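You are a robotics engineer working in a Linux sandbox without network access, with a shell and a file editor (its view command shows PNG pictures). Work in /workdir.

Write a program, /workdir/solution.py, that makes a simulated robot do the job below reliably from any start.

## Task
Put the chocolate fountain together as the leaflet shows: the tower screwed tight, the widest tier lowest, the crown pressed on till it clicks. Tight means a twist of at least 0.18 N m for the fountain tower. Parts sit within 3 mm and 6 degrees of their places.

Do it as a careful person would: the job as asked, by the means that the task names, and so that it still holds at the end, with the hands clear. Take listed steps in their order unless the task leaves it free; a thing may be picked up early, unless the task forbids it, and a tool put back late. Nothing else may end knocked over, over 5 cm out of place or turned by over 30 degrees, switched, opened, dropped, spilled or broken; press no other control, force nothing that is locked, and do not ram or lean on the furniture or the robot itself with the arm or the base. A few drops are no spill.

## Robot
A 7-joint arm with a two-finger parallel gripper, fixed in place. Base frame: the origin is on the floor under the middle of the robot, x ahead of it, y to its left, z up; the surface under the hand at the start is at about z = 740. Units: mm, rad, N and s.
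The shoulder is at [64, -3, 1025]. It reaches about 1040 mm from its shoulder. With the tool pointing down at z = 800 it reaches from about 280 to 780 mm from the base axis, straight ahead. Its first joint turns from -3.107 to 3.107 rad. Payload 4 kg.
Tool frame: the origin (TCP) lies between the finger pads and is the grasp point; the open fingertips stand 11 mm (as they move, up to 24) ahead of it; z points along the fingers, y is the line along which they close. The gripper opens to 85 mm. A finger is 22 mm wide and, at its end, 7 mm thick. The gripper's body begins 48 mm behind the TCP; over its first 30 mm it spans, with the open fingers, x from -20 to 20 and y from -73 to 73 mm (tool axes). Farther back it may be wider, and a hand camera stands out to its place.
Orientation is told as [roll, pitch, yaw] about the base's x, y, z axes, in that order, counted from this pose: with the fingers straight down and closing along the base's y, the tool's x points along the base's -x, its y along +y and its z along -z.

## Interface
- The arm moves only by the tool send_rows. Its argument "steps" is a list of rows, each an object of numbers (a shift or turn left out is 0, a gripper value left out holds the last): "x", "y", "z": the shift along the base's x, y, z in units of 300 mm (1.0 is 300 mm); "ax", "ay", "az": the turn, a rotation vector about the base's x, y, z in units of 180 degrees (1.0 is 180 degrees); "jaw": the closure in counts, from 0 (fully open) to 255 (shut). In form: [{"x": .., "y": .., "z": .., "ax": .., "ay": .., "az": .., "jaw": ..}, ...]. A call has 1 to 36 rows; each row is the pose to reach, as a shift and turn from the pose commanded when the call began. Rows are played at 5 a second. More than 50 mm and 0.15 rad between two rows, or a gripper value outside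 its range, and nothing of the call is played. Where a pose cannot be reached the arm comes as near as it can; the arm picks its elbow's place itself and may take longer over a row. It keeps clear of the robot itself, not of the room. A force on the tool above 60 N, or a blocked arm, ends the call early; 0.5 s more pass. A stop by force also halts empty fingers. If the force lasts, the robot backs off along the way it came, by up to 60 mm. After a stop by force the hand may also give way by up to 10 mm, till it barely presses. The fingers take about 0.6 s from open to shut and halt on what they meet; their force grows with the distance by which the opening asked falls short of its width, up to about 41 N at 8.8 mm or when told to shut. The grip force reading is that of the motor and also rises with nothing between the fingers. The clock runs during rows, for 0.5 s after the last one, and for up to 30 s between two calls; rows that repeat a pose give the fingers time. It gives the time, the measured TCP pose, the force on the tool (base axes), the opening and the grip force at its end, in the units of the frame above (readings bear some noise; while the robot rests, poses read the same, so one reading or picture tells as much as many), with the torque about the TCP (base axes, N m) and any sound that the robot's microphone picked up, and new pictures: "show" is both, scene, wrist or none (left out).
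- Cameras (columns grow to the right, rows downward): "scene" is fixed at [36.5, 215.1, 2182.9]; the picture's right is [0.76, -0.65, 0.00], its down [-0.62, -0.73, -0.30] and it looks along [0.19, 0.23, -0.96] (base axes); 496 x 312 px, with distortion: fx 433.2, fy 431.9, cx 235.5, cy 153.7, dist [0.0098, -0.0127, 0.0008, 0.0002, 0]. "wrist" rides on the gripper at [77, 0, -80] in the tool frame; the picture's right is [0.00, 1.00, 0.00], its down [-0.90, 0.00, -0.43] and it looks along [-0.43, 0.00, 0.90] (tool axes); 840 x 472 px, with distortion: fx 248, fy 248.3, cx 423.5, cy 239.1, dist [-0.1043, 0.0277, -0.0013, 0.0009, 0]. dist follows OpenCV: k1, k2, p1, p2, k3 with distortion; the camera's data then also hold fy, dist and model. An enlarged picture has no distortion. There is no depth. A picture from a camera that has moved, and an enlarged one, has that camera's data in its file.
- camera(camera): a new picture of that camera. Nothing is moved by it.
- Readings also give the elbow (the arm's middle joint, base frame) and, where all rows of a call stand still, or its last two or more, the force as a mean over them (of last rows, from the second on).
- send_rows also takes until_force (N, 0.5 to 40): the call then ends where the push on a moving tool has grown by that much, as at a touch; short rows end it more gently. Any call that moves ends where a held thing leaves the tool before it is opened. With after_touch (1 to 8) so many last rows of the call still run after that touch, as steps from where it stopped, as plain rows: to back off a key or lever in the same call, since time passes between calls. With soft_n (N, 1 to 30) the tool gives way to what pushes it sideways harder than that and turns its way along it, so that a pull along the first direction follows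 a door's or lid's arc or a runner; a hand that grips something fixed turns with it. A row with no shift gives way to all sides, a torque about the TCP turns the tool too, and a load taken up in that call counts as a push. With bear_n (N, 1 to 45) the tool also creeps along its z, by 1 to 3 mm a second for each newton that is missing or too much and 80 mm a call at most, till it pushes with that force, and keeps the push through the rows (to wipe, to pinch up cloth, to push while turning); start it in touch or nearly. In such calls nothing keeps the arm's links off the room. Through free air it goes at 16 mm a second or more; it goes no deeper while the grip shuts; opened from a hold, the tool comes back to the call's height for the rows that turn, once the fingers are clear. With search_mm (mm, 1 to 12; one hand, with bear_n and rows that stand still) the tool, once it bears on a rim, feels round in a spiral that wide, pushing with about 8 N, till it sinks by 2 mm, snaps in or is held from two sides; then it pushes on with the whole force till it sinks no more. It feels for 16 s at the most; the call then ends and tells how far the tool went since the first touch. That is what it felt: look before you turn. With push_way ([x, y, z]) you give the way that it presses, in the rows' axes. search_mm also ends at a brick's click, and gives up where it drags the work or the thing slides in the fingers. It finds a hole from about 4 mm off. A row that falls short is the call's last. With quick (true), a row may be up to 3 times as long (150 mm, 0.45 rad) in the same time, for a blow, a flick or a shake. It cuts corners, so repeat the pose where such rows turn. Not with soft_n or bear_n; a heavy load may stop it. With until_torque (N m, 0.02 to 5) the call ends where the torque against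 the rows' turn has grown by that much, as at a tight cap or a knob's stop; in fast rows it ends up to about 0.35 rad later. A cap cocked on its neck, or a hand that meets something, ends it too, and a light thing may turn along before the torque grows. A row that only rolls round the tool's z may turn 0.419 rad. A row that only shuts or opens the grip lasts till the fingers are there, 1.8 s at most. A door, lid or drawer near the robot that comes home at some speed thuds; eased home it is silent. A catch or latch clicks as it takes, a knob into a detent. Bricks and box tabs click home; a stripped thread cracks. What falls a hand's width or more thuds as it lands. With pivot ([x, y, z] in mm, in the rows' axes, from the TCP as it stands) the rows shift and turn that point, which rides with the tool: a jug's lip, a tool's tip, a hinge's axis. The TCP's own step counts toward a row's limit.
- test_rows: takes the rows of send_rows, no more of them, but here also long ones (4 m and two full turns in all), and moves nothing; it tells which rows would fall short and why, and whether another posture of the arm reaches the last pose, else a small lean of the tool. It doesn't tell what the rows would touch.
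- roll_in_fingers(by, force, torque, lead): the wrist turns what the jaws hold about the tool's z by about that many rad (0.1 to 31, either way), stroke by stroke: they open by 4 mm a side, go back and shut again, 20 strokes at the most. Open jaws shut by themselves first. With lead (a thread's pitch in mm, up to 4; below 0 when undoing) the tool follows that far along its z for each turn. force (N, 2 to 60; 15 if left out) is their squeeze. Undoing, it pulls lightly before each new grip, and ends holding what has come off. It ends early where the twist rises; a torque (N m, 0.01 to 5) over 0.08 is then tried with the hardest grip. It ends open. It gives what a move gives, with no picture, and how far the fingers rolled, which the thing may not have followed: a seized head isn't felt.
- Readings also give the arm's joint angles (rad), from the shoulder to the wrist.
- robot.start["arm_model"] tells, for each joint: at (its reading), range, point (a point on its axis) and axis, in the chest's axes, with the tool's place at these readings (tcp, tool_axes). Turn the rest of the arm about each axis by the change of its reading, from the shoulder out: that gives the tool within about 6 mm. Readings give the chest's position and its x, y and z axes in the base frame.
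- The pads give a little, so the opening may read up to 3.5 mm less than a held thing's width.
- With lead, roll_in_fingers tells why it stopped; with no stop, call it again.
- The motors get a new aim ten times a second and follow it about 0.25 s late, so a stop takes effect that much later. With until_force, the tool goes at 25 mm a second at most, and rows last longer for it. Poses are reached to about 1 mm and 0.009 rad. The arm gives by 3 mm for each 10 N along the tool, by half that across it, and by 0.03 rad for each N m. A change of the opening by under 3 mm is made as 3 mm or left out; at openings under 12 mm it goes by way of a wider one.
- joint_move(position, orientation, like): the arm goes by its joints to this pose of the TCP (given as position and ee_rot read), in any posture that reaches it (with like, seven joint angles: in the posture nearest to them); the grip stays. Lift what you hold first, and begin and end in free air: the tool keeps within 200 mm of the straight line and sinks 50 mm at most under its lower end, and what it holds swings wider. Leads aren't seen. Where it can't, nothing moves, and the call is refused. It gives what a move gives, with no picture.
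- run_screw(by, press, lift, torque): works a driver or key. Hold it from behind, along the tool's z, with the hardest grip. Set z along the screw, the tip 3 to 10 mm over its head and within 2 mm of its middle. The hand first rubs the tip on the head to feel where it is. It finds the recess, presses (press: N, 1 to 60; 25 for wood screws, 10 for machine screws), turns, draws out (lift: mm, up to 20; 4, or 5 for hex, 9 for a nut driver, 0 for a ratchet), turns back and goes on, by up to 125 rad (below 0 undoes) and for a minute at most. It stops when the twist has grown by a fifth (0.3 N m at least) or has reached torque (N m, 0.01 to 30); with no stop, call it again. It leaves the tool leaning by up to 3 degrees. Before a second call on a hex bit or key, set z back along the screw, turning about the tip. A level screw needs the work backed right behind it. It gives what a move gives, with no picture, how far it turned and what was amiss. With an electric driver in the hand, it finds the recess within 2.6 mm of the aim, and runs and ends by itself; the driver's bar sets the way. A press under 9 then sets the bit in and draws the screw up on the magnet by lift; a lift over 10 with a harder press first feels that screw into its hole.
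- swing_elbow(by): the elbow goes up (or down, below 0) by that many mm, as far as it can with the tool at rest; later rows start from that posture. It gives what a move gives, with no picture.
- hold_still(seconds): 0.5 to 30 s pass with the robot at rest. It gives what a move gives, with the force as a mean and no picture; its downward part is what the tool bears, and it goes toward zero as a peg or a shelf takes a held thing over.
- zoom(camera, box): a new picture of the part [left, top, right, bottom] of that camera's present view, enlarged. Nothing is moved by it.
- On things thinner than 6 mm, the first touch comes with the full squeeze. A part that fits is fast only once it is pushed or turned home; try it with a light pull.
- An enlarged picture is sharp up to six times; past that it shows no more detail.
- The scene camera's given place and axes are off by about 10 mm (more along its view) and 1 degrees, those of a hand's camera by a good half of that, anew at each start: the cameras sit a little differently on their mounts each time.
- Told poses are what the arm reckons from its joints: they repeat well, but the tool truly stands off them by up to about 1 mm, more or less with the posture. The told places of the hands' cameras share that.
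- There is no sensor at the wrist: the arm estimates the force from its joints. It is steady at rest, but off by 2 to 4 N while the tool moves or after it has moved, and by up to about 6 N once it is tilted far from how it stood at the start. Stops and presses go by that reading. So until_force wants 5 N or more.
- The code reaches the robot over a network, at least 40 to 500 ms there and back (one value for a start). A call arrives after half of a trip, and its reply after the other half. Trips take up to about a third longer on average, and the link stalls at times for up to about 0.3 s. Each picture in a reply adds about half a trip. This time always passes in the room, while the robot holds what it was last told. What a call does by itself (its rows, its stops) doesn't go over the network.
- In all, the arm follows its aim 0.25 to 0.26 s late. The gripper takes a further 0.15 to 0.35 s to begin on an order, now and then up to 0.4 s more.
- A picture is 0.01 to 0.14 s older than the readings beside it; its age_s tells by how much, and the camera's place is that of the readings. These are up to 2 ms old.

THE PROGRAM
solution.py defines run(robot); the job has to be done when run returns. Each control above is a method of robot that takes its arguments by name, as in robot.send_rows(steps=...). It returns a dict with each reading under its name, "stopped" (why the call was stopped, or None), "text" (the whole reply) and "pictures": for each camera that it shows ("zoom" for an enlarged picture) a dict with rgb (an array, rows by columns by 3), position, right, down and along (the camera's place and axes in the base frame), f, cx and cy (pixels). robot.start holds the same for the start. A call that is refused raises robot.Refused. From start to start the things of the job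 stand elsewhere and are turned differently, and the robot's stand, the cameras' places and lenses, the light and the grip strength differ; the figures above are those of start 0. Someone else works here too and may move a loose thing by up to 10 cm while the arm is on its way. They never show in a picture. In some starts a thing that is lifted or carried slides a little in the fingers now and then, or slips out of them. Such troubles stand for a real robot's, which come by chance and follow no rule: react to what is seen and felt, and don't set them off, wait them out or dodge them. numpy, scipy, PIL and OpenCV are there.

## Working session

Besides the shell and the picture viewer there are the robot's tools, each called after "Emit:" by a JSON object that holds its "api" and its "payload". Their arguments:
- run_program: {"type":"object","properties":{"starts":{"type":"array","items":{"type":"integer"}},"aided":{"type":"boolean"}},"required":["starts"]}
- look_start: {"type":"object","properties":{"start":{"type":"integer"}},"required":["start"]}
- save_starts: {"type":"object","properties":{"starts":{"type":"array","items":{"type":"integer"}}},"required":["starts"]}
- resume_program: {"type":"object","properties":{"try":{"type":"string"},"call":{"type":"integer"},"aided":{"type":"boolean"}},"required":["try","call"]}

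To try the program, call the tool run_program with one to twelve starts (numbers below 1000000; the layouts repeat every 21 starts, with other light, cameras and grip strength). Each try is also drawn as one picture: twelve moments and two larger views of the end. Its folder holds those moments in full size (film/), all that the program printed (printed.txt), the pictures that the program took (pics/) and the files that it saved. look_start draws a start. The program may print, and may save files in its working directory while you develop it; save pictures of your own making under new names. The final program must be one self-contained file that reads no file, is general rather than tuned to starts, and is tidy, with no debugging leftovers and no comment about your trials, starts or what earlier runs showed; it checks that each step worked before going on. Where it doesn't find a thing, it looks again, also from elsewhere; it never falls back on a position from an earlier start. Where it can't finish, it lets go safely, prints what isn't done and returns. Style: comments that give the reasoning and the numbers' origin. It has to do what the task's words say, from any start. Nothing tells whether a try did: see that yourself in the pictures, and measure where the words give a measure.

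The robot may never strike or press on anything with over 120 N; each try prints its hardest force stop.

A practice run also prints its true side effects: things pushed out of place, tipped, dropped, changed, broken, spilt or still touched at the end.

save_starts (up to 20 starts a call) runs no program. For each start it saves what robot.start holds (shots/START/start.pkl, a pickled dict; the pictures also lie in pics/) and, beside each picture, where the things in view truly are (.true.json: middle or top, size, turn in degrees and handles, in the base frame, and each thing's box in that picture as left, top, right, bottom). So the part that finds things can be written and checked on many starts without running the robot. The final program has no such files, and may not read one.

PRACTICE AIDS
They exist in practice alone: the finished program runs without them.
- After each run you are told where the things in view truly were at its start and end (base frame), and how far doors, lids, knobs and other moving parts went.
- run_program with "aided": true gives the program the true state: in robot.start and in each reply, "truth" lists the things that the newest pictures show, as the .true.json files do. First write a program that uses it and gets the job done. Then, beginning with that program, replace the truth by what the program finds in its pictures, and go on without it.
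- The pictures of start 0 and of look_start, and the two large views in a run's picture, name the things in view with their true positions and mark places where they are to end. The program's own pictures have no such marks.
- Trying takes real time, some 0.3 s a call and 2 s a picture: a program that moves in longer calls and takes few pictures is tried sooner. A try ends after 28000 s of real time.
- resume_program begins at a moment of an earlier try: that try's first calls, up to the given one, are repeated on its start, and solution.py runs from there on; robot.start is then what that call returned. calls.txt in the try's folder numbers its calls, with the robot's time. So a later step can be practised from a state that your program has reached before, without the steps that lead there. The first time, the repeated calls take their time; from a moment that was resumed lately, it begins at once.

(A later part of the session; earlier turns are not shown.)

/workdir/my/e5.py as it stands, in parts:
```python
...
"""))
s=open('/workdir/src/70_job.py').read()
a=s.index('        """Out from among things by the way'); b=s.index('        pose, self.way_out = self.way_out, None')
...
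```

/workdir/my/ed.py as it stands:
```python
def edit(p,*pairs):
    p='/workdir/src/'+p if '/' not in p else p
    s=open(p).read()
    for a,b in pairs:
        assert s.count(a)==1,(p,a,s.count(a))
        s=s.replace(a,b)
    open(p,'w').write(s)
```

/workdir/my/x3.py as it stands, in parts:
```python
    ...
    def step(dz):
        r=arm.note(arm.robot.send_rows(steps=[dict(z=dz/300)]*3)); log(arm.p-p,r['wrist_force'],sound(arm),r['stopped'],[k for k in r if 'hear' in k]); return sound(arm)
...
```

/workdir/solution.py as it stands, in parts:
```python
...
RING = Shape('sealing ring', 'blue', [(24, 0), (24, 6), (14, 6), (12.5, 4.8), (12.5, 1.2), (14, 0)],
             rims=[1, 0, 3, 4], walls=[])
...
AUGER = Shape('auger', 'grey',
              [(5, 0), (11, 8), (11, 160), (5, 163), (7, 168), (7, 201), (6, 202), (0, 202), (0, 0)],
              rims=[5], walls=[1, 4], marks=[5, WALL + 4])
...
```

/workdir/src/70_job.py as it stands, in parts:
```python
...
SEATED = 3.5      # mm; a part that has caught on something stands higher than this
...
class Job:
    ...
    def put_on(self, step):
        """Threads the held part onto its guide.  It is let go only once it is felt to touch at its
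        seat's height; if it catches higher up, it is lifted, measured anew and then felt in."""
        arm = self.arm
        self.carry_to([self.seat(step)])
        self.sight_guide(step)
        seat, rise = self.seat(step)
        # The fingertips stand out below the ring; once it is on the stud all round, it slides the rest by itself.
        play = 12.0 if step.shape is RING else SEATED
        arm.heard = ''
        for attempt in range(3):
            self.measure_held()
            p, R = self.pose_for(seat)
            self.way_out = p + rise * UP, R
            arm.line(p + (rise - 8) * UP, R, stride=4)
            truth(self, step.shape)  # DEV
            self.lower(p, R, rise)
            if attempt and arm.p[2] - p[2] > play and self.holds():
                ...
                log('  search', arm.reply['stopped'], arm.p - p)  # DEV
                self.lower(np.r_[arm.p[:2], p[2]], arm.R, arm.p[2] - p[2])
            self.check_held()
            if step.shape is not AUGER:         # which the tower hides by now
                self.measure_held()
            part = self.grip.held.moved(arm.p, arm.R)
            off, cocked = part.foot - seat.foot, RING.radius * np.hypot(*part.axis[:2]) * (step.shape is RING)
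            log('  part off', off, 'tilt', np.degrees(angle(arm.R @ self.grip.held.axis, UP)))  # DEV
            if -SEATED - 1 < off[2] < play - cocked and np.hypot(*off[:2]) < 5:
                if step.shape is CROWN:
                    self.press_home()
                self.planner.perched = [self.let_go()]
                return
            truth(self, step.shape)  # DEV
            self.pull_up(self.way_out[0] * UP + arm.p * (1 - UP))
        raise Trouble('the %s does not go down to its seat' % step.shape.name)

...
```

Emit:
{"api": "run_program", "payload": {"starts": [68,69,70,71,72,73,74,75,76,77,78,79], "aided": true}}

```text
start 68: the program ran to its end; ended at 1004 s after 481 calls; force stops 0; side effects: none; picture: runs/042_start68/film.png
truly, at the start (base frame, mm): fountain motor middle [241.0, 421.0, 806.0], turned -45.0 degrees; fountain bowl middle [96.0, 686.0, 773.0], turned -45.0 degrees; sealing ring middle [244.0, 615.0, 763.0], turned -45.0 degrees; spiral auger middle [502.0, 350.0, 853.0], turned -45.0 degrees; widest tier middle [66.0, 494.0, 770.0], turned -45.0 degrees; spacer sleeve middle [396.0, 528.0, 763.0], turned -146.0 degrees; wide tier middle [332.0, 210.0, 769.0], turned -73.0 degrees; spacer sleeve middle [169.0, 321.0, 763.0], turned -152.0 degrees; narrow tier middle [-96.0, 627.0, 768.0], turned -63.0 degrees; spacer sleeve middle [551.0, 191.0, 763.0], turned -51.0 degrees; narrowest tier middle [416.0, 96.0, 767.0], turned -112.0 degrees; fountain tower middle [189.0, 559.0, 772.0], turned -7.0 degrees; fountain crown middle [593.0, 326.0, 766.0], turned 31.0 degrees; fountain board middle [255.0, 435.0, 766.0], turned -45.0 degrees
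truly, at the end (base frame, mm): fountain motor middle [241.0, 421.0, 806.0], turned -45.0 degrees; fountain bowl middle [240.0, 420.0, 858.0], turned -11.0 degrees; spiral auger middle [241.0, 421.0, 961.0], turned -22.0 degrees; widest tier middle [241.0, 421.0, 887.0], turned 97.0 degrees; wide tier middle [240.0, 421.0, 928.0], turned -118.0 degrees; narrow tier middle [241.0, 421.0, 969.0], turned -105.0 degrees; narrowest tier middle [241.0, 421.0, 1010.0], turned -48.0 degrees; fountain tower middle [241.0, 421.0, 943.0], turned -54.0 degrees; fountain crown middle [241.0, 421.0, 1042.0], turned 29.0 degrees; fountain board middle [255.0, 435.0, 766.0], turned -45.0 degrees
The fountain is together.

start 69: the program ran to its end; ended at 880 s after 462 calls; force stops 0; side effects: none; picture: runs/042_start69/film.png
truly, at the start (base frame, mm): fountain motor middle [282.0, 509.0, 806.0], turned -46.0 degrees; fountain bowl middle [140.0, 776.0, 773.0], turned -46.0 degrees; sealing ring middle [288.0, 704.0, 763.0], turned -46.0 degrees; spiral auger middle [543.0, 435.0, 853.0], turned -46.0 degrees; widest tier middle [108.0, 584.0, 770.0], turned -46.0 degrees; spacer sleeve middle [591.0, 483.0, 758.0], turned -8.0 degrees; wide tier middle [347.0, 328.0, 769.0], turned -46.0 degrees; spacer sleeve middle [516.0, 164.0, 759.0], turned -62.0 degrees; narrow tier middle [-19.0, 720.0, 768.0], turned -133.0 degrees; spacer sleeve middle [611.0, 314.0, 763.0], turned -145.0 degrees; narrowest tier middle [401.0, 185.0, 767.0], turned -133.0 degrees; fountain tower middle [511.0, 540.0, 769.0], turned 20.0 degrees; fountain crown middle [636.0, 413.0, 766.0], turned -75.0 degrees
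truly, at the end (base frame, mm): fountain motor middle [282.0, 509.0, 806.0], turned -46.0 degrees; fountain bowl middle [281.0, 509.0, 858.0], turned -28.0 degrees; spiral auger middle [281.0, 509.0, 961.0], turned 93.0 degrees; widest tier middle [281.0, 509.0, 887.0], turned -66.0 degrees; wide tier middle [282.0, 509.0, 928.0], turned -43.0 degrees; narrow tier middle [282.0, 509.0, 969.0], turned 168.0 degrees; narrowest tier middle [281.0, 509.0, 1010.0], turned -62.0 degrees; fountain tower middle [282.0, 509.0, 943.0], turned -61.0 degrees; fountain crown middle [282.0, 509.0, 1042.0], turned -61.0 degrees; fountain board middle [296.0, 523.0, 766.0], turned -46.0 degrees
The fountain is together.

start 70: the program ran to its end; ended at 1096 s after 498 calls; force stops 0; side effects: none; picture: runs/042_start70/film.png
truly, at the start (base frame, mm): fountain motor middle [221.0, 425.0, 806.0], turned -45.0 degrees; fountain bowl middle [77.0, 691.0, 773.0], turned -45.0 degrees; sealing ring middle [226.0, 619.0, 763.0], turned -45.0 degrees; spiral auger middle [483.0, 353.0, 853.0], turned -45.0 degrees; widest tier middle [47.0, 498.0, 770.0], turned -45.0 degrees; spacer sleeve middle [391.0, 318.0, 763.0], turned -75.0 degrees; wide tier middle [292.0, 228.0, 769.0], turned 145.0 degrees; spacer sleeve middle [375.0, 458.0, 763.0], turned 71.0 degrees; narrow tier middle [-122.0, 647.0, 768.0], turned -135.0 degrees; spacer sleeve middle [578.0, 194.0, 758.0], turned 177.0 degrees; narrowest tier middle [411.0, 139.0, 767.0], turned 103.0 degrees; fountain tower middle [542.0, 377.0, 768.0], turned 155.0 degrees; fountain crown middle [630.0, 271.0, 762.0], turned 69.0 degrees
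truly, at the end (base frame, mm): fountain motor middle [221.0, 425.0, 806.0], turned -45.0 degrees; fountain bowl middle [221.0, 426.0, 858.0], turned -24.0 degrees; spiral auger middle [222.0, 424.0, 961.0], turned 5.0 degrees; widest tier middle [222.0, 425.0, 887.0], turned 100.0 degrees; wide tier middle [221.0, 426.0, 928.0], turned 113.0 degrees; narrow tier middle [221.0, 426.0, 969.0], turned -144.0 degrees; narrowest tier middle [222.0, 426.0, 1010.0], turned 161.0 degrees; fountain tower middle [221.0, 425.0, 943.0], turned -53.0 degrees; fountain crown middle [221.0, 425.0, 1042.0], turned -175.0 degrees; fountain board middle [236.0, 439.0, 766.0], turned -45.0 degrees
The fountain is together.

start 71: the program ran to its end; ended at 1208 s after 561 calls; force stops 0; side effects: none; picture: runs/042_start71/film.png
truly, at the start (base frame, mm): fountain motor middle [308.0, 487.0, 806.0], turned -45.0 degrees; fountain bowl middle [163.0, 752.0, 773.0], turned -45.0 degrees; sealing ring middle [312.0, 681.0, 763.0], turned -45.0 degrees; spiral auger middle [570.0, 416.0, 853.0], turned -45.0 degrees; widest tier middle [134.0, 559.0, 770.0], turned -45.0 degrees; spacer sleeve middle [525.0, 442.0, 763.0], turned -138.0 degrees; wide tier middle [413.0, 242.0, 769.0], turned -23.0 degrees; spacer sleeve middle [612.0, 474.0, 758.0], turned 117.0 degrees; narrow tier middle [-51.0, 705.0, 766.0], turned -12.0 degrees; spacer sleeve middle [593.0, 233.0, 763.0], turned 42.0 degrees; narrowest tier middle [502.0, 113.0, 764.0], turned 54.0 degrees; fountain tower middle [734.0, 303.0, 760.0], turned -50.0 degrees; fountain crown middle [497.0, 527.0, 766.0], turned 178.0 degrees; fountain board middle [322.0, 501.0, 766.0], turned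 -45.0 degrees
truly, at the end (base frame, mm): fountain motor middle [308.0, 487.0, 806.0], turned -46.0 degrees; fountain bowl middle [308.0, 487.0, 858.0], turned -25.0 degrees; spiral auger middle [309.0, 486.0, 961.0], turned 73.0 degrees; widest tier middle [308.0, 486.0, 887.0], turned -50.0 degrees; wide tier middle [307.0, 488.0, 928.0], turned -1.0 degrees; narrow tier middle [307.0, 487.0, 969.0], turned -24.0 degrees; narrowest tier middle [308.0, 487.0, 1010.0], turned 86.0 degrees; fountain tower middle [308.0, 487.0, 943.0], turned 62.0 degrees; fountain crown middle [308.0, 487.0, 1042.0], turned -174.0 degrees; fountain board middle [322.0, 501.0, 766.0], turned -45.0 degrees
Setback: the auger does not go down to its seat.
The fountain is together.

start 72: the program ran to its end; ended at 1117 s after 534 calls; force stops 0; side effects: none; picture: runs/042_start72/film.png
truly, at the start (base frame, mm): fountain motor middle [560.0, 195.0, 806.0], turned -91.0 degrees; fountain bowl middle [650.0, 484.0, 773.0], turned -91.0 degrees; sealing ring middle [702.0, 328.0, 763.0], turned -91.0 degrees; spiral auger middle [690.0, -42.0, 853.0], turned -91.0 degrees; widest tier middle [491.0, 372.0, 770.0], turned -91.0 degrees; spacer sleeve middle [727.0, 144.0, 763.0], turned 90.0 degrees; wide tier middle [476.0, 22.0, 769.0], turned -91.0 degrees; spacer sleeve middle [668.0, -218.0, 759.0], turned 141.0 degrees; narrow tier middle [476.0, 522.0, 768.0], turned -91.0 degrees; spacer sleeve middle [514.0, -84.0, 763.0], turned 43.0 degrees; narrowest tier middle [559.0, -217.0, 764.0], turned 38.0 degrees; fountain tower middle [725.0, 19.0, 848.0], turned -65.0 degrees; fountain crown middle [642.0, 24.0, 766.0], turned 14.0 degrees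; fountain board middle [580.0, 195.0, 766.0], turned -91.0 degrees
truly, at the end (base frame, mm): fountain motor middle [559.0, 195.0, 806.0], turned -92.0 degrees; fountain bowl middle [559.0, 196.0, 858.0], turned -126.0 degrees; spiral auger middle [558.0, 194.0, 961.0], turned -94.0 degrees; widest tier middle [559.0, 195.0, 887.0], turned -105.0 degrees; wide tier middle [559.0, 196.0, 928.0], turned -65.0 degrees; narrow tier middle [559.0, 195.0, 969.0], turned -131.0 degrees; narrowest tier middle [559.0, 196.0, 1010.0], turned 97.0 degrees; fountain tower middle [559.0, 195.0, 943.0], turned -56.0 degrees; fountain crown middle [559.0, 195.0, 1042.0], turned 32.0 degrees; fountain board middle [579.0, 195.0, 766.0], turned -91.0 degrees
Setback: the arm fell short on its way (the held thing left the tool; the commanded pose is now the measured one).
Setback: the arm fell short on its way (the held thing left the tool; the commanded pose is now the measured one).
Setback: the narrowest tier is not in the fingers.
The fountain is together.

start 73: the program ran to its end; ended at 1127 s after 504 calls; force stops 0; side effects: none; picture: runs/042_start73/film.png
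truly, at the start (base frame, mm): fountain motor middle [238.0, 486.0, 806.0], turned -45.0 degrees; fountain bowl middle [93.0, 752.0, 773.0], turned -45.0 degrees; sealing ring middle [241.0, 681.0, 763.0], turned -45.0 degrees; spiral auger middle [499.0, 416.0, 853.0], turned -45.0 degrees; widest tier middle [63.0, 559.0, 770.0], turned -45.0 degrees; spacer sleeve middle [363.0, 554.0, 763.0], turned 25.0 degrees; wide tier middle [555.0, 252.0, 769.0], turned -158.0 degrees; spacer sleeve middle [385.0, 439.0, 763.0], turned -103.0 degrees; narrow tier middle [-74.0, 636.0, 768.0], turned 45.0 degrees; spacer sleeve middle [484.0, 152.0, 759.0], turned -44.0 degrees; narrowest tier middle [386.0, 204.0, 767.0], turned -45.0 degrees; fountain tower middle [460.0, 359.0, 772.0], turned 72.0 degrees; fountain crown middle [625.0, 397.0, 760.0], turned 28.0 degrees; fountain board middle [252.0, 501.0, 766.0], turned -45.0 degrees
truly, at the end (base frame, mm): fountain motor middle [238.0, 487.0, 806.0], turned -45.0 degrees; fountain bowl middle [238.0, 487.0, 858.0], turned -16.0 degrees; spiral auger middle [238.0, 487.0, 961.0], turned -36.0 degrees; widest tier middle [238.0, 486.0, 887.0], turned 15.0 degrees; wide tier middle [237.0, 486.0, 928.0], turned -47.0 degrees; narrow tier middle [237.0, 486.0, 969.0], turned 48.0 degrees; narrowest tier middle [238.0, 487.0, 1010.0], turned -5.0 degrees; fountain tower middle [238.0, 487.0, 943.0], turned -150.0 degrees; fountain crown middle [238.0, 487.0, 1042.0], turned 85.0 degrees; fountain board middle [252.0, 501.0, 766.0], turned -45.0 degrees
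Setback: the arm fell short on its way (the held thing left the tool; the commanded pose is now the measured one).
The fountain is together.

start 74: the program ran to its end; ended at 932 s after 492 calls; force stops 0; side effects: none; picture: runs/042_start74/film.png
truly, at the start (base frame, mm): fountain motor middle [346.0, 365.0, 806.0], turned -45.0 degrees; fountain bowl middle [201.0, 630.0, 773.0], turned -45.0 degrees; sealing ring middle [349.0, 560.0, 763.0], turned -45.0 degrees; spiral auger middle [608.0, 295.0, 853.0], turned -45.0 degrees; widest tier middle [143.0, 419.0, 770.0], turned 48.0 degrees; spacer sleeve middle [652.0, 154.0, 763.0], turned 123.0 degrees; wide tier middle [414.0, 185.0, 769.0], turned -45.0 degrees; spacer sleeve middle [232.0, 291.0, 763.0], turned 152.0 degrees; narrow tier middle [-7.0, 563.0, 768.0], turned -73.0 degrees; spacer sleeve middle [543.0, 23.0, 763.0], turned -103.0 degrees; narrowest tier middle [495.0, 83.0, 767.0], turned -45.0 degrees; fountain tower middle [423.0, 501.0, 772.0], turned 116.0 degrees; fountain crown middle [754.0, 239.0, 763.0], turned 31.0 degrees; fountain board middle [360.0, 379.0, 766.0], turned -45.0 degrees
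truly, at the end (base frame, mm): fountain motor middle [346.0, 364.0, 806.0], turned -46.0 degrees; fountain bowl middle [346.0, 365.0, 858.0], turned -113.0 degrees; spiral auger middle [347.0, 363.0, 961.0], turned 20.0 degrees; widest tier middle [346.0, 364.0, 887.0], turned 38.0 degrees; wide tier middle [346.0, 364.0, 928.0], turned -34.0 degrees; narrow tier middle [346.0, 365.0, 969.0], turned -113.0 degrees; narrowest tier middle [346.0, 365.0, 1010.0], turned 3.0 degrees; fountain tower middle [346.0, 364.0, 943.0], turned -70.0 degrees; fountain crown middle [346.0, 364.0, 1042.0], turned 97.0 degrees; fountain board middle [360.0, 379.0, 766.0], turned -45.0 degrees
The fountain is together.

start 75: the program ran to its end; ended at 919 s after 475 calls; force stops 0; side effects: none; picture: runs/042_start75/film.png
truly, at the start (base frame, mm): fountain motor middle [347.0, 371.0, 806.0], turned -45.0 degrees; fountain bowl middle [202.0, 636.0, 773.0], turned -45.0 degrees; sealing ring middle [350.0, 565.0, 763.0], turned -45.0 degrees; spiral auger middle [608.0, 300.0, 853.0], turned -45.0 degrees; widest tier middle [136.0, 422.0, 770.0], turned 58.0 degrees; spacer sleeve middle [270.0, 283.0, 763.0], turned -55.0 degrees; wide tier middle [413.0, 191.0, 769.0], turned -45.0 degrees; spacer sleeve middle [483.0, 265.0, 763.0], turned 176.0 degrees; narrow tier middle [-7.0, 573.0, 768.0], turned 59.0 degrees; spacer sleeve middle [701.0, 265.0, 763.0], turned 122.0 degrees; narrowest tier middle [489.0, 39.0, 767.0], turned -96.0 degrees; fountain tower middle [542.0, 116.0, 773.0], turned 152.0 degrees; fountain crown middle [650.0, 357.0, 761.0], turned 36.0 degrees; fountain board middle [361.0, 385.0, 766.0], turned -45.0 degrees
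truly, at the end (base frame, mm): fountain motor middle [346.0, 370.0, 806.0], turned -46.0 degrees; fountain bowl middle [346.0, 370.0, 858.0], turned -106.0 degrees; spiral auger middle [346.0, 370.0, 961.0], turned -17.0 degrees; widest tier middle [346.0, 370.0, 887.0], turned 48.0 degrees; wide tier middle [345.0, 370.0, 928.0], turned -34.0 degrees; narrow tier middle [345.0, 370.0, 969.0], turned 19.0 degrees; narrowest tier middle [346.0, 370.0, 1010.0], turned -61.0 degrees; fountain tower middle [346.0, 370.0, 943.0], turned -84.0 degrees; fountain crown middle [346.0, 370.0, 1042.0], turned 58.0 degrees; fountain board middle [361.0, 385.0, 766.0], turned -45.0 degrees
Setback: the narrowest tier is no longer where it was.
The fountain is together.

start 76: the program ran to its end; ended at 989 s after 482 calls; force stops 0; side effects: none; picture: runs/042_start76/film.png
truly, at the start (base frame, mm): fountain motor middle [314.0, 392.0, 806.0], turned 46.0 degrees; fountain bowl middle [126.0, 632.0, 773.0], turned -43.0 degrees; sealing ring middle [276.0, 565.0, 763.0], turned -43.0 degrees; spiral auger middle [542.0, 307.0, 853.0], turned -43.0 degrees; widest tier middle [102.0, 439.0, 770.0], turned -43.0 degrees; spacer sleeve middle [516.0, 260.0, 763.0], turned 136.0 degrees; wide tier middle [287.0, 204.0, 769.0], turned -126.0 degrees; spacer sleeve middle [501.0, 29.0, 763.0], turned -149.0 degrees; narrow tier middle [-66.0, 523.0, 768.0], turned 52.0 degrees; spacer sleeve middle [437.0, 302.0, 763.0], turned -26.0 degrees; narrowest tier middle [434.0, 92.0, 767.0], turned -43.0 degrees; fountain tower middle [625.0, 253.0, 769.0], turned 132.0 degrees; fountain crown middle [593.0, 109.0, 763.0], turned -92.0 degrees
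truly, at the end (base frame, mm): fountain motor middle [314.0, 392.0, 806.0], turned 46.0 degrees; fountain bowl middle [314.0, 392.0, 858.0], turned -44.0 degrees; spiral auger middle [314.0, 392.0, 961.0], turned -33.0 degrees; widest tier middle [314.0, 392.0, 887.0], turned -42.0 degrees; wide tier middle [314.0, 392.0, 928.0], turned -163.0 degrees; narrow tier middle [313.0, 392.0, 969.0], turned 2.0 degrees; narrowest tier middle [314.0, 392.0, 1010.0], turned -7.0 degrees; fountain tower middle [314.0, 392.0, 943.0], turned 157.0 degrees; fountain crown middle [314.0, 392.0, 1042.0], turned 87.0 degrees; fountain board middle [292.0, 385.0, 766.0], turned -43.0 degrees
The fountain is together.

start 77: the program ran to its end; ended at 996 s after 499 calls; force stops 0; side effects: none; picture: runs/042_start77/film.png
truly, at the start (base frame, mm): fountain motor middle [183.0, 463.0, 806.0], turned -45.0 degrees; fountain bowl middle [38.0, 728.0, 773.0], turned -45.0 degrees; sealing ring middle [187.0, 658.0, 763.0], turned -45.0 degrees; spiral auger middle [445.0, 393.0, 853.0], turned -45.0 degrees; widest tier middle [9.0, 536.0, 770.0], turned -45.0 degrees; spacer sleeve middle [272.0, 563.0, 763.0], turned 106.0 degrees; wide tier middle [251.0, 283.0, 769.0], turned -45.0 degrees; spacer sleeve middle [144.0, 332.0, 763.0], turned -153.0 degrees; narrow tier middle [-189.0, 657.0, 764.0], turned -143.0 degrees; spacer sleeve middle [392.0, 120.0, 763.0], turned -84.0 degrees; narrowest tier middle [332.0, 180.0, 767.0], turned -45.0 degrees; fountain tower middle [481.0, 203.0, 770.0], turned -107.0 degrees; fountain crown middle [376.0, 409.0, 766.0], turned -52.0 degrees; fountain board middle [198.0, 477.0, 766.0], turned -45.0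 degrees
truly, at the end (base frame, mm): fountain motor middle [183.0, 463.0, 806.0], turned -45.0 degrees; fountain bowl middle [184.0, 463.0, 858.0], turned -25.0 degrees; spiral auger middle [185.0, 463.0, 961.0], turned 114.0 degrees; widest tier middle [184.0, 463.0, 887.0], turned 16.0 degrees; wide tier middle [184.0, 463.0, 928.0], turned -74.0 degrees; narrow tier middle [184.0, 463.0, 969.0], turned -150.0 degrees; narrowest tier middle [184.0, 464.0, 1010.0], turned 3.0 degrees; fountain tower middle [183.0, 463.0, 943.0], turned -45.0 degrees; fountain crown middle [183.0, 463.0, 1042.0], turned -10.0 degrees; fountain board middle [198.0, 477.0, 766.0], turned -45.0 degrees
Setback: the bowl is no longer where it was.
The fountain is together.

start 78: the program ran to its end; ended at 958 s after 460 calls; force stops 0; side effects: none; picture: runs/042_start78/film.png
truly, at the start (base frame, mm): fountain motor middle [342.0, 441.0, 806.0], turned -45.0 degrees; fountain bowl middle [199.0, 708.0, 773.0], turned -45.0 degrees; sealing ring middle [347.0, 636.0, 763.0], turned -45.0 degrees; spiral auger middle [603.0, 369.0, 853.0], turned -45.0 degrees; widest tier middle [168.0, 515.0, 770.0], turned -45.0 degrees; spacer sleeve middle [711.0, 363.0, 757.0], turned 87.0 degrees; wide tier middle [469.0, 326.0, 769.0], turned 162.0 degrees; spacer sleeve middle [586.0, 479.0, 759.0], turned 61.0 degrees; narrow tier middle [0.0, 609.0, 768.0], turned 97.0 degrees; spacer sleeve middle [642.0, 425.0, 759.0], turned 125.0 degrees; narrowest tier middle [431.0, 174.0, 767.0], turned 149.0 degrees; fountain tower middle [691.0, 259.0, 769.0], turned -167.0 degrees; fountain crown middle [554.0, 92.0, 766.0], turned -131.0 degrees; fountain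 board middle [356.0, 455.0, 766.0], turned -45.0 degrees
truly, at the end (base frame, mm): fountain motor middle [342.0, 441.0, 806.0], turned -46.0 degrees; fountain bowl middle [342.0, 442.0, 858.0], turned -32.0 degrees; spiral auger middle [342.0, 443.0, 961.0], turned -35.0 degrees; widest tier middle [342.0, 442.0, 887.0], turned -55.0 degrees; wide tier middle [341.0, 441.0, 928.0], turned 173.0 degrees; narrow tier middle [341.0, 441.0, 969.0], turned 47.0 degrees; narrowest tier middle [342.0, 440.0, 1010.0], turned -180.0 degrees; fountain tower middle [342.0, 441.0, 943.0], turned -85.0 degrees; fountain crown middle [342.0, 441.0, 1042.0], turned -127.0 degrees; fountain board middle [356.0, 455.0, 766.0], turned -45.0 degrees
The fountain is together.

start 79: the program ran to its end; ended at 1260 s after 533 calls; force stops 0; side effects: none; picture: runs/042_start79/film.png
truly, at the start (base frame, mm): fountain motor middle [273.0, 522.0, 806.0], turned -45.0 degrees; fountain bowl middle [128.0, 787.0, 773.0], turned -45.0 degrees; sealing ring middle [276.0, 716.0, 763.0], turned -45.0 degrees; spiral auger middle [535.0, 451.0, 853.0], turned -45.0 degrees; widest tier middle [98.0, 595.0, 770.0], turned -45.0 degrees; spacer sleeve middle [617.0, 354.0, 763.0], turned 155.0 degrees; wide tier middle [431.0, 306.0, 769.0], turned 142.0 degrees; spacer sleeve middle [482.0, 412.0, 763.0], turned 149.0 degrees; narrow tier middle [-21.0, 688.0, 768.0], turned -45.0 degrees; spacer sleeve middle [522.0, 526.0, 763.0], turned -95.0 degrees; narrowest tier middle [550.0, 247.0, 767.0], turned 92.0 degrees; fountain tower middle [363.0, 663.0, 769.0], turned 93.0 degrees; fountain crown middle [418.0, 554.0, 766.0], turned -46.0 degrees
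truly, at the end (base frame, mm): fountain motor middle [273.0, 522.0, 806.0], turned -45.0 degrees; fountain bowl middle [273.0, 522.0, 858.0], turned -25.0 degrees; spiral auger middle [273.0, 522.0, 961.0], turned 97.0 degrees; widest tier middle [273.0, 522.0, 887.0], turned -65.0 degrees; wide tier middle [273.0, 522.0, 928.0], turned 151.0 degrees; narrow tier middle [273.0, 522.0, 969.0], turned -63.0 degrees; narrowest tier middle [273.0, 522.0, 1010.0], turned 100.0 degrees; fountain tower middle [273.0, 522.0, 943.0], turned 8.0 degrees; fountain crown middle [273.0, 522.0, 1042.0], turned -47.0 degrees; fountain board middle [287.0, 536.0, 766.0], turned -45.0 degrees
The fountain is together.
```

```bash
cd /workdir && grep -v -E "dbg" runs/042_start71/log.txt | grep -B52 -A32 "Setback" | grep -v -E "TRUTH.*(tier|sleeve|board|leaflet|crown|bowl|ring|motor)" | cut -c1-170
```

```text
  vantage -20.58 -34.83 0.0 54
  on stack [-0.84  1.15  1.23] 0.23 0.93 0.8 0.9
  TRUTH fountain tower [308.0, 487.0, 943.0] [847.0, 1040.0] tilt 0 yaw 61.0
== checkpoint 157 auger t=394 real 428
grip auger True 1.81 tilt -30.0 [ 98.51   0.   183.71] open 32
  seen auger foot [567.8 414.5 752.1] tilt 0.4 az 3 moved [ 0.79 -1.47 -0.08] 0.77 0.67 0.92
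  seen auger foot [568.5 414.  751.9] tilt 0.3 az 21 moved [ 0.47 -0.3  -0.19] 0.72 0.59 0.93
  gap 13.6 44.0 [1.9, 1.7, 4.8]
  touch stopped in row 7: the force on the tool  [ -0.5   0.4 -34.2] [-0.5, 2.1, 0.5] [-0.22, 0.18, -0.13]
  lifted [ 3.43 -0.57 62.13]
  held [-0.23  0.38 -0.53] [-0.19  0.46  0.11] y 0.14 -0.01 0.71 0.46
  route 1 [0.1  0.62 0.53 0.2  0.19 0.38 1.14]
  held [-3.6  -1.58  1.76] [ 0.43 -2.   -0.24] y -0.57 0.0 0.71 0.81
  vantage 20.48 -0.01 0.0 54
  vantage -19.98 0.26 0.0 54
  guide [ 1.07 -1.39  1.16] 0.88 0.24
  held [-0. -0.  0.] [ 0. -0. -0.] y -0.57 0.0 0.72 0.7
  TRUTH spiral auger [307.0, 487.0, 1151.0] [1050.0, 1252.0] tilt 0 yaw 36.0
  touch stopped in row 13: the force on the tool [ 0.07 -0.12 10.07] [1.4, -0.5, 1.5] [-0.2, 0.29, -0.07]
  touch stopped in row 5: the force on the tool  [-0.23  0.18 10.17] [1.0, -1.0, 2.9] [-0.2, 0.38, -0.03]
  down stopped in row 5: the force on [-0.23  0.18  4.17]
  part off [0.3  0.39 4.19] tilt 0.16
  TRUTH spiral auger [308.0, 487.0, 961.0] [860.0, 1062.0] tilt 0 yaw 36.0
  held [ 0. -0.  0.] [ 0. -0. -0.] y -0.57 0.0 0.67 0.71
  TRUTH spiral auger [308.0, 487.0, 1151.0] [1050.0, 1253.0] tilt 0 yaw 36.0
  touch stopped in row 12: the force on the tool [-0.23 -0.02 10.27] [2.1, -0.6, 3.2] [-0.11, 0.37, 0.08]
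  touch stopped in row 4: the force on the tool  [-0.33  0.48 10.27] [1.1, 1.1, 3.9] [-0.33, 0.26, -0.02]
  down stopped in row 4: the force on [-0.33  0.48  4.27]
  search None [-1.43  0.68  3.97]
  touch stopped in row 6: the force on the tool  [-0.1   0.3  10.07] [1.7, 0.5, 3.2] [-0.2, 0.15, -0.05]
  touch stopped in row 5: the force on the tool  [-0.4   0.2  10.07] [0.4, 1.4, 2.8] [-0.35, -0.01, -0.16]
  down stopped in row 5: the force on [-0.4   0.2   4.07]
  part off [0.46 2.08 4.14] tilt 0.71
  TRUTH spiral auger [307.0, 487.0, 961.0] [860.0, 1062.0] tilt 1 yaw 36.0
  held [-0.15 -1.05 -0.01] [ 0.3  -0.05 -0.16] y -1.03 0.01 0.71 0.8
  TRUTH spiral auger [309.0, 486.0, 1151.0] [1050.0, 1252.0] tilt 0 yaw 36.0
  touch stopped in row 11: the force on the tool [ 0.11 -0.77 10.14] [0.2, 0.4, 2.8] [-0.13, 0.19, -0.07]
  touch stopped in row 4: the force on the tool  [-0.09 -0.37 10.14] [2.2, -0.6, 4.5] [-0.09, 0.48, 0.03]
  down stopped in row 4: the force on [-0.09 -0.37  4.14]
  search None [-0.19  1.53  3.74]
  touch stopped in row 6: the force on the tool  [ 0.4  -0.3   9.84] [0.7, 1.2, 2.4] [-0.11, -0.02, -0.05]
  touch stopped in row 6: the force on the tool  [0.1  0.   9.84] [1.4, 0.9, 1.9] [-0.15, 0.24, -0.02]
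  down stopped in row 6: the force on [0.1  0.   3.84]
  part off [1.51 1.65 3.88] tilt 0.44
  TRUTH spiral auger [307.0, 487.0, 961.0] [860.0, 1063.0] tilt 1 yaw 36.0
Setback: the auger does not go down to its seat.
  TRUTH spiral auger [307.0, 486.0, 1159.0] [1057.0, 1260.0] tilt 0 yaw 36.0
  TRUTH fountain tower [308.0, 487.0, 943.0] [847.0, 1040.0] tilt 0 yaw 62.0
== checkpoint 212 auger t=558 real 600
  route 1 [0.07 0.31 0.72 0.89 0.46 1.09 2.64]
stack 0.62 0.81 [-1.38  1.77 -0.19]
== checkpoint 228 auger t=588 real 625
  route 2 [0.42 0.29 1.18 0.73 1.16 0.78 3.65]
  held [-1.89  0.71  1.33] [-0.16 -0.41  0.08] y -0.63 0.0 0.75 0.61
  vantage 20.69 -0.14 0.0 54
  route 1 [0.11 0.1  0.01 0.33 0.05 0.39 0.13]
  vantage -39.86 0.38 0.0 54
  guide [ 1.76 -1.09  1.2 ] 0.86 0.62
  route 1 [0.04 0.06 0.06 0.41 0.06 0.43 0.11]
  held [-0.  0. -0.] [-0.  0.  0.] y -0.63 0.0 0.73 0.63
  TRUTH spiral auger [307.0, 486.0, 1152.0] [1051.0, 1253.0] tilt 0 yaw 73.0
  touch stopped in row 13: the force on the tool [-0.03  0.59  9.64] [0.4, -1.5, 3.6] [-0.16, 0.01, 0.02]
  touch stopped in row 6: the force on the tool  [0.17 0.59 9.64] [0.6, -1.3, 3.3] [-0.1, 0.05, 0.01]
  down stopped in row 6: the force on [0.17 0.59 3.64]
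  part off [-0.26  0.9   3.65] tilt 0.15
```

```bash
cd /workdir && cat > my/e1.py <<'EOF'
from ed import edit
edit('/workdir/src/70_job.py',
("""        # The fingertips stand out below the ring; once it is on the stud all round, it slides the rest by itself.
        play = 12.0 if step.shape is RING else SEATED
""","""        # The fingertips stand out below the ring, and the auger may slide along in the fingers unseen.
        # But once the one is on the stud all round, or the other in the tower, it slides the rest by itself.
        play = 12.0 if step.shape in (RING, AUGER) else SEATED
"""),
("if -SEATED - 1 < off[2] < play - cocked","if -play - 1 < off[2] < play - cocked"))
EOF
cd my && python3 e1.py && cd .. && python3 my/build.py final && awk 'length>120' solution.py | wc -l && awk 'length>120 {print FILENAME": "FNR": "length}' src/*.py | head -0; grep -n '.\{121,\}' solution.py; cat my/build.py; python3 -m pyflakes solution.py 2>&1 | head
```

```text
2001 lines
20
87:        r, z = np.meshgrid(np.arange(0, self.radius + NEAR + 1), np.arange(-NEAR, self.height + NEAR + 1), indexing='ij')
459:        drift = np.r_[(seen.body.middle - start.middle) @ axes / slack, np.cross(start.axis, seen.body.axis) @ axes / lean]
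628:    u, v = np.meshgrid(np.arange(15 - table.half[0], table.half[0] - 15, step), np.arange(-130, 330, step), indexing='ij')
1071:            astray = np.linalg.norm(self.forward(self.q)[2][0] - joints, axis=1).max() > 100 or abs(self.q[6] - end[6]) > 1.5
1090:        self.R = Rotation.from_matrix(np.transpose([picture[k] for k in ('right', 'down', 'along')]) @ CAMERA_AXES).as_matrix()
1260:        return self.best(stops + [stops[-1] - 30 * R[..., 2]], R, 0.0, [grip.width] * 3 + [min(grip.width + 14, 85)] * 2,
1287:        clear = [self.bit_gaps(self.arm.p + np.outer(np.linspace(0.3, 1, 6), shift), self.arm.R, held).min() for shift in shifts]
1295:        return p, R, self.bit_gaps(p, R, held), np.minimum(self.link_room(links) - 15, (to_mast(links) - LINK_RADII).min(-1))
1347:                    if leg not in checked and not self.way_is_clear(*nodes[list(leg)], held, not leg[0], bool(leg[1] == path[-1])):
1373:SURVEY_ROUNDS = [[(200, -80, 0.35, -225, 225), (170, 0, 0.75, 20, 330), (-170, 0, 0.75, 20, 330), (-200, -80, 0.35, -225, 225)],
1375:                 [(90, 90, 0.4, -120, 300), (-90, 90, 0.4, -120, 300), (-320, -130, 0.4, -225, 150), (320, -130, 0.4, -225, 150)]]
1389:        changes = np.array(list(itertools.product((0, -0.2, 0.2, -0.4, 0.4), (0, -0.12, 0.12, 0.25), (0, -0.1, 0.1, 0.25))))
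1472:                views.append(self.arm.look(board.point(*np.meshgrid([u - 270, u + 270], [near, far])).reshape(-1, 3), 0))
1529:    STEPS.append(Step(tier, TOWER_FOOT + 58 + 40 * k - tier.height, TOWER, BESIDE + ((45, 30, 15, 0) if k == 3 else ())))
1596:        neighbours = [planner.loose[i] for i in np.argsort(gaps) if gaps[i] < 45 and planner.loose[i].shape is not shape]
1706:        return grip is not None and not arm.slipped and max(grip.width - 6, grip.shut + 0.8, 1.5) < arm.gap < grip.width + 4
1723:            swung = [body.seen_from(pads, np.eye(3)).moved(pads, turn(a * arm.R[:, 1])) for a in np.arange(-15, 16) * 0.06]
1726:            swung = max((slide(other, view, 15, built, level=False) for other in swung if view.span(other, built) >= enough),
1756:            plans = [(planner.plan_place(*seat, self.grip, self.arm.q, short), seat, short) for seat in seats for short in shorts]
1997:        print('Not done: ' + ', '.join(step.shape.name for step in self.steps) if self.steps else 'The fountain is together.')
import glob,sys
s=''.join(open(f).read() for f in sorted(glob.glob('/workdir/src/*.py')))
if 'final' in sys.argv: s=''.join(l for l in s.splitlines(True) if '# DEV' not in l)
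else:
    s+=open('/workdir/my/devtail.py').read()
    for a in sys.argv[1:]: s+='\n'+open(a).read()
compile(s,'solution.py','exec'); open('/workdir/solution.py','w').write(s); print(len(s.splitlines()),'lines')
python3.13: No module named pyflakes
```

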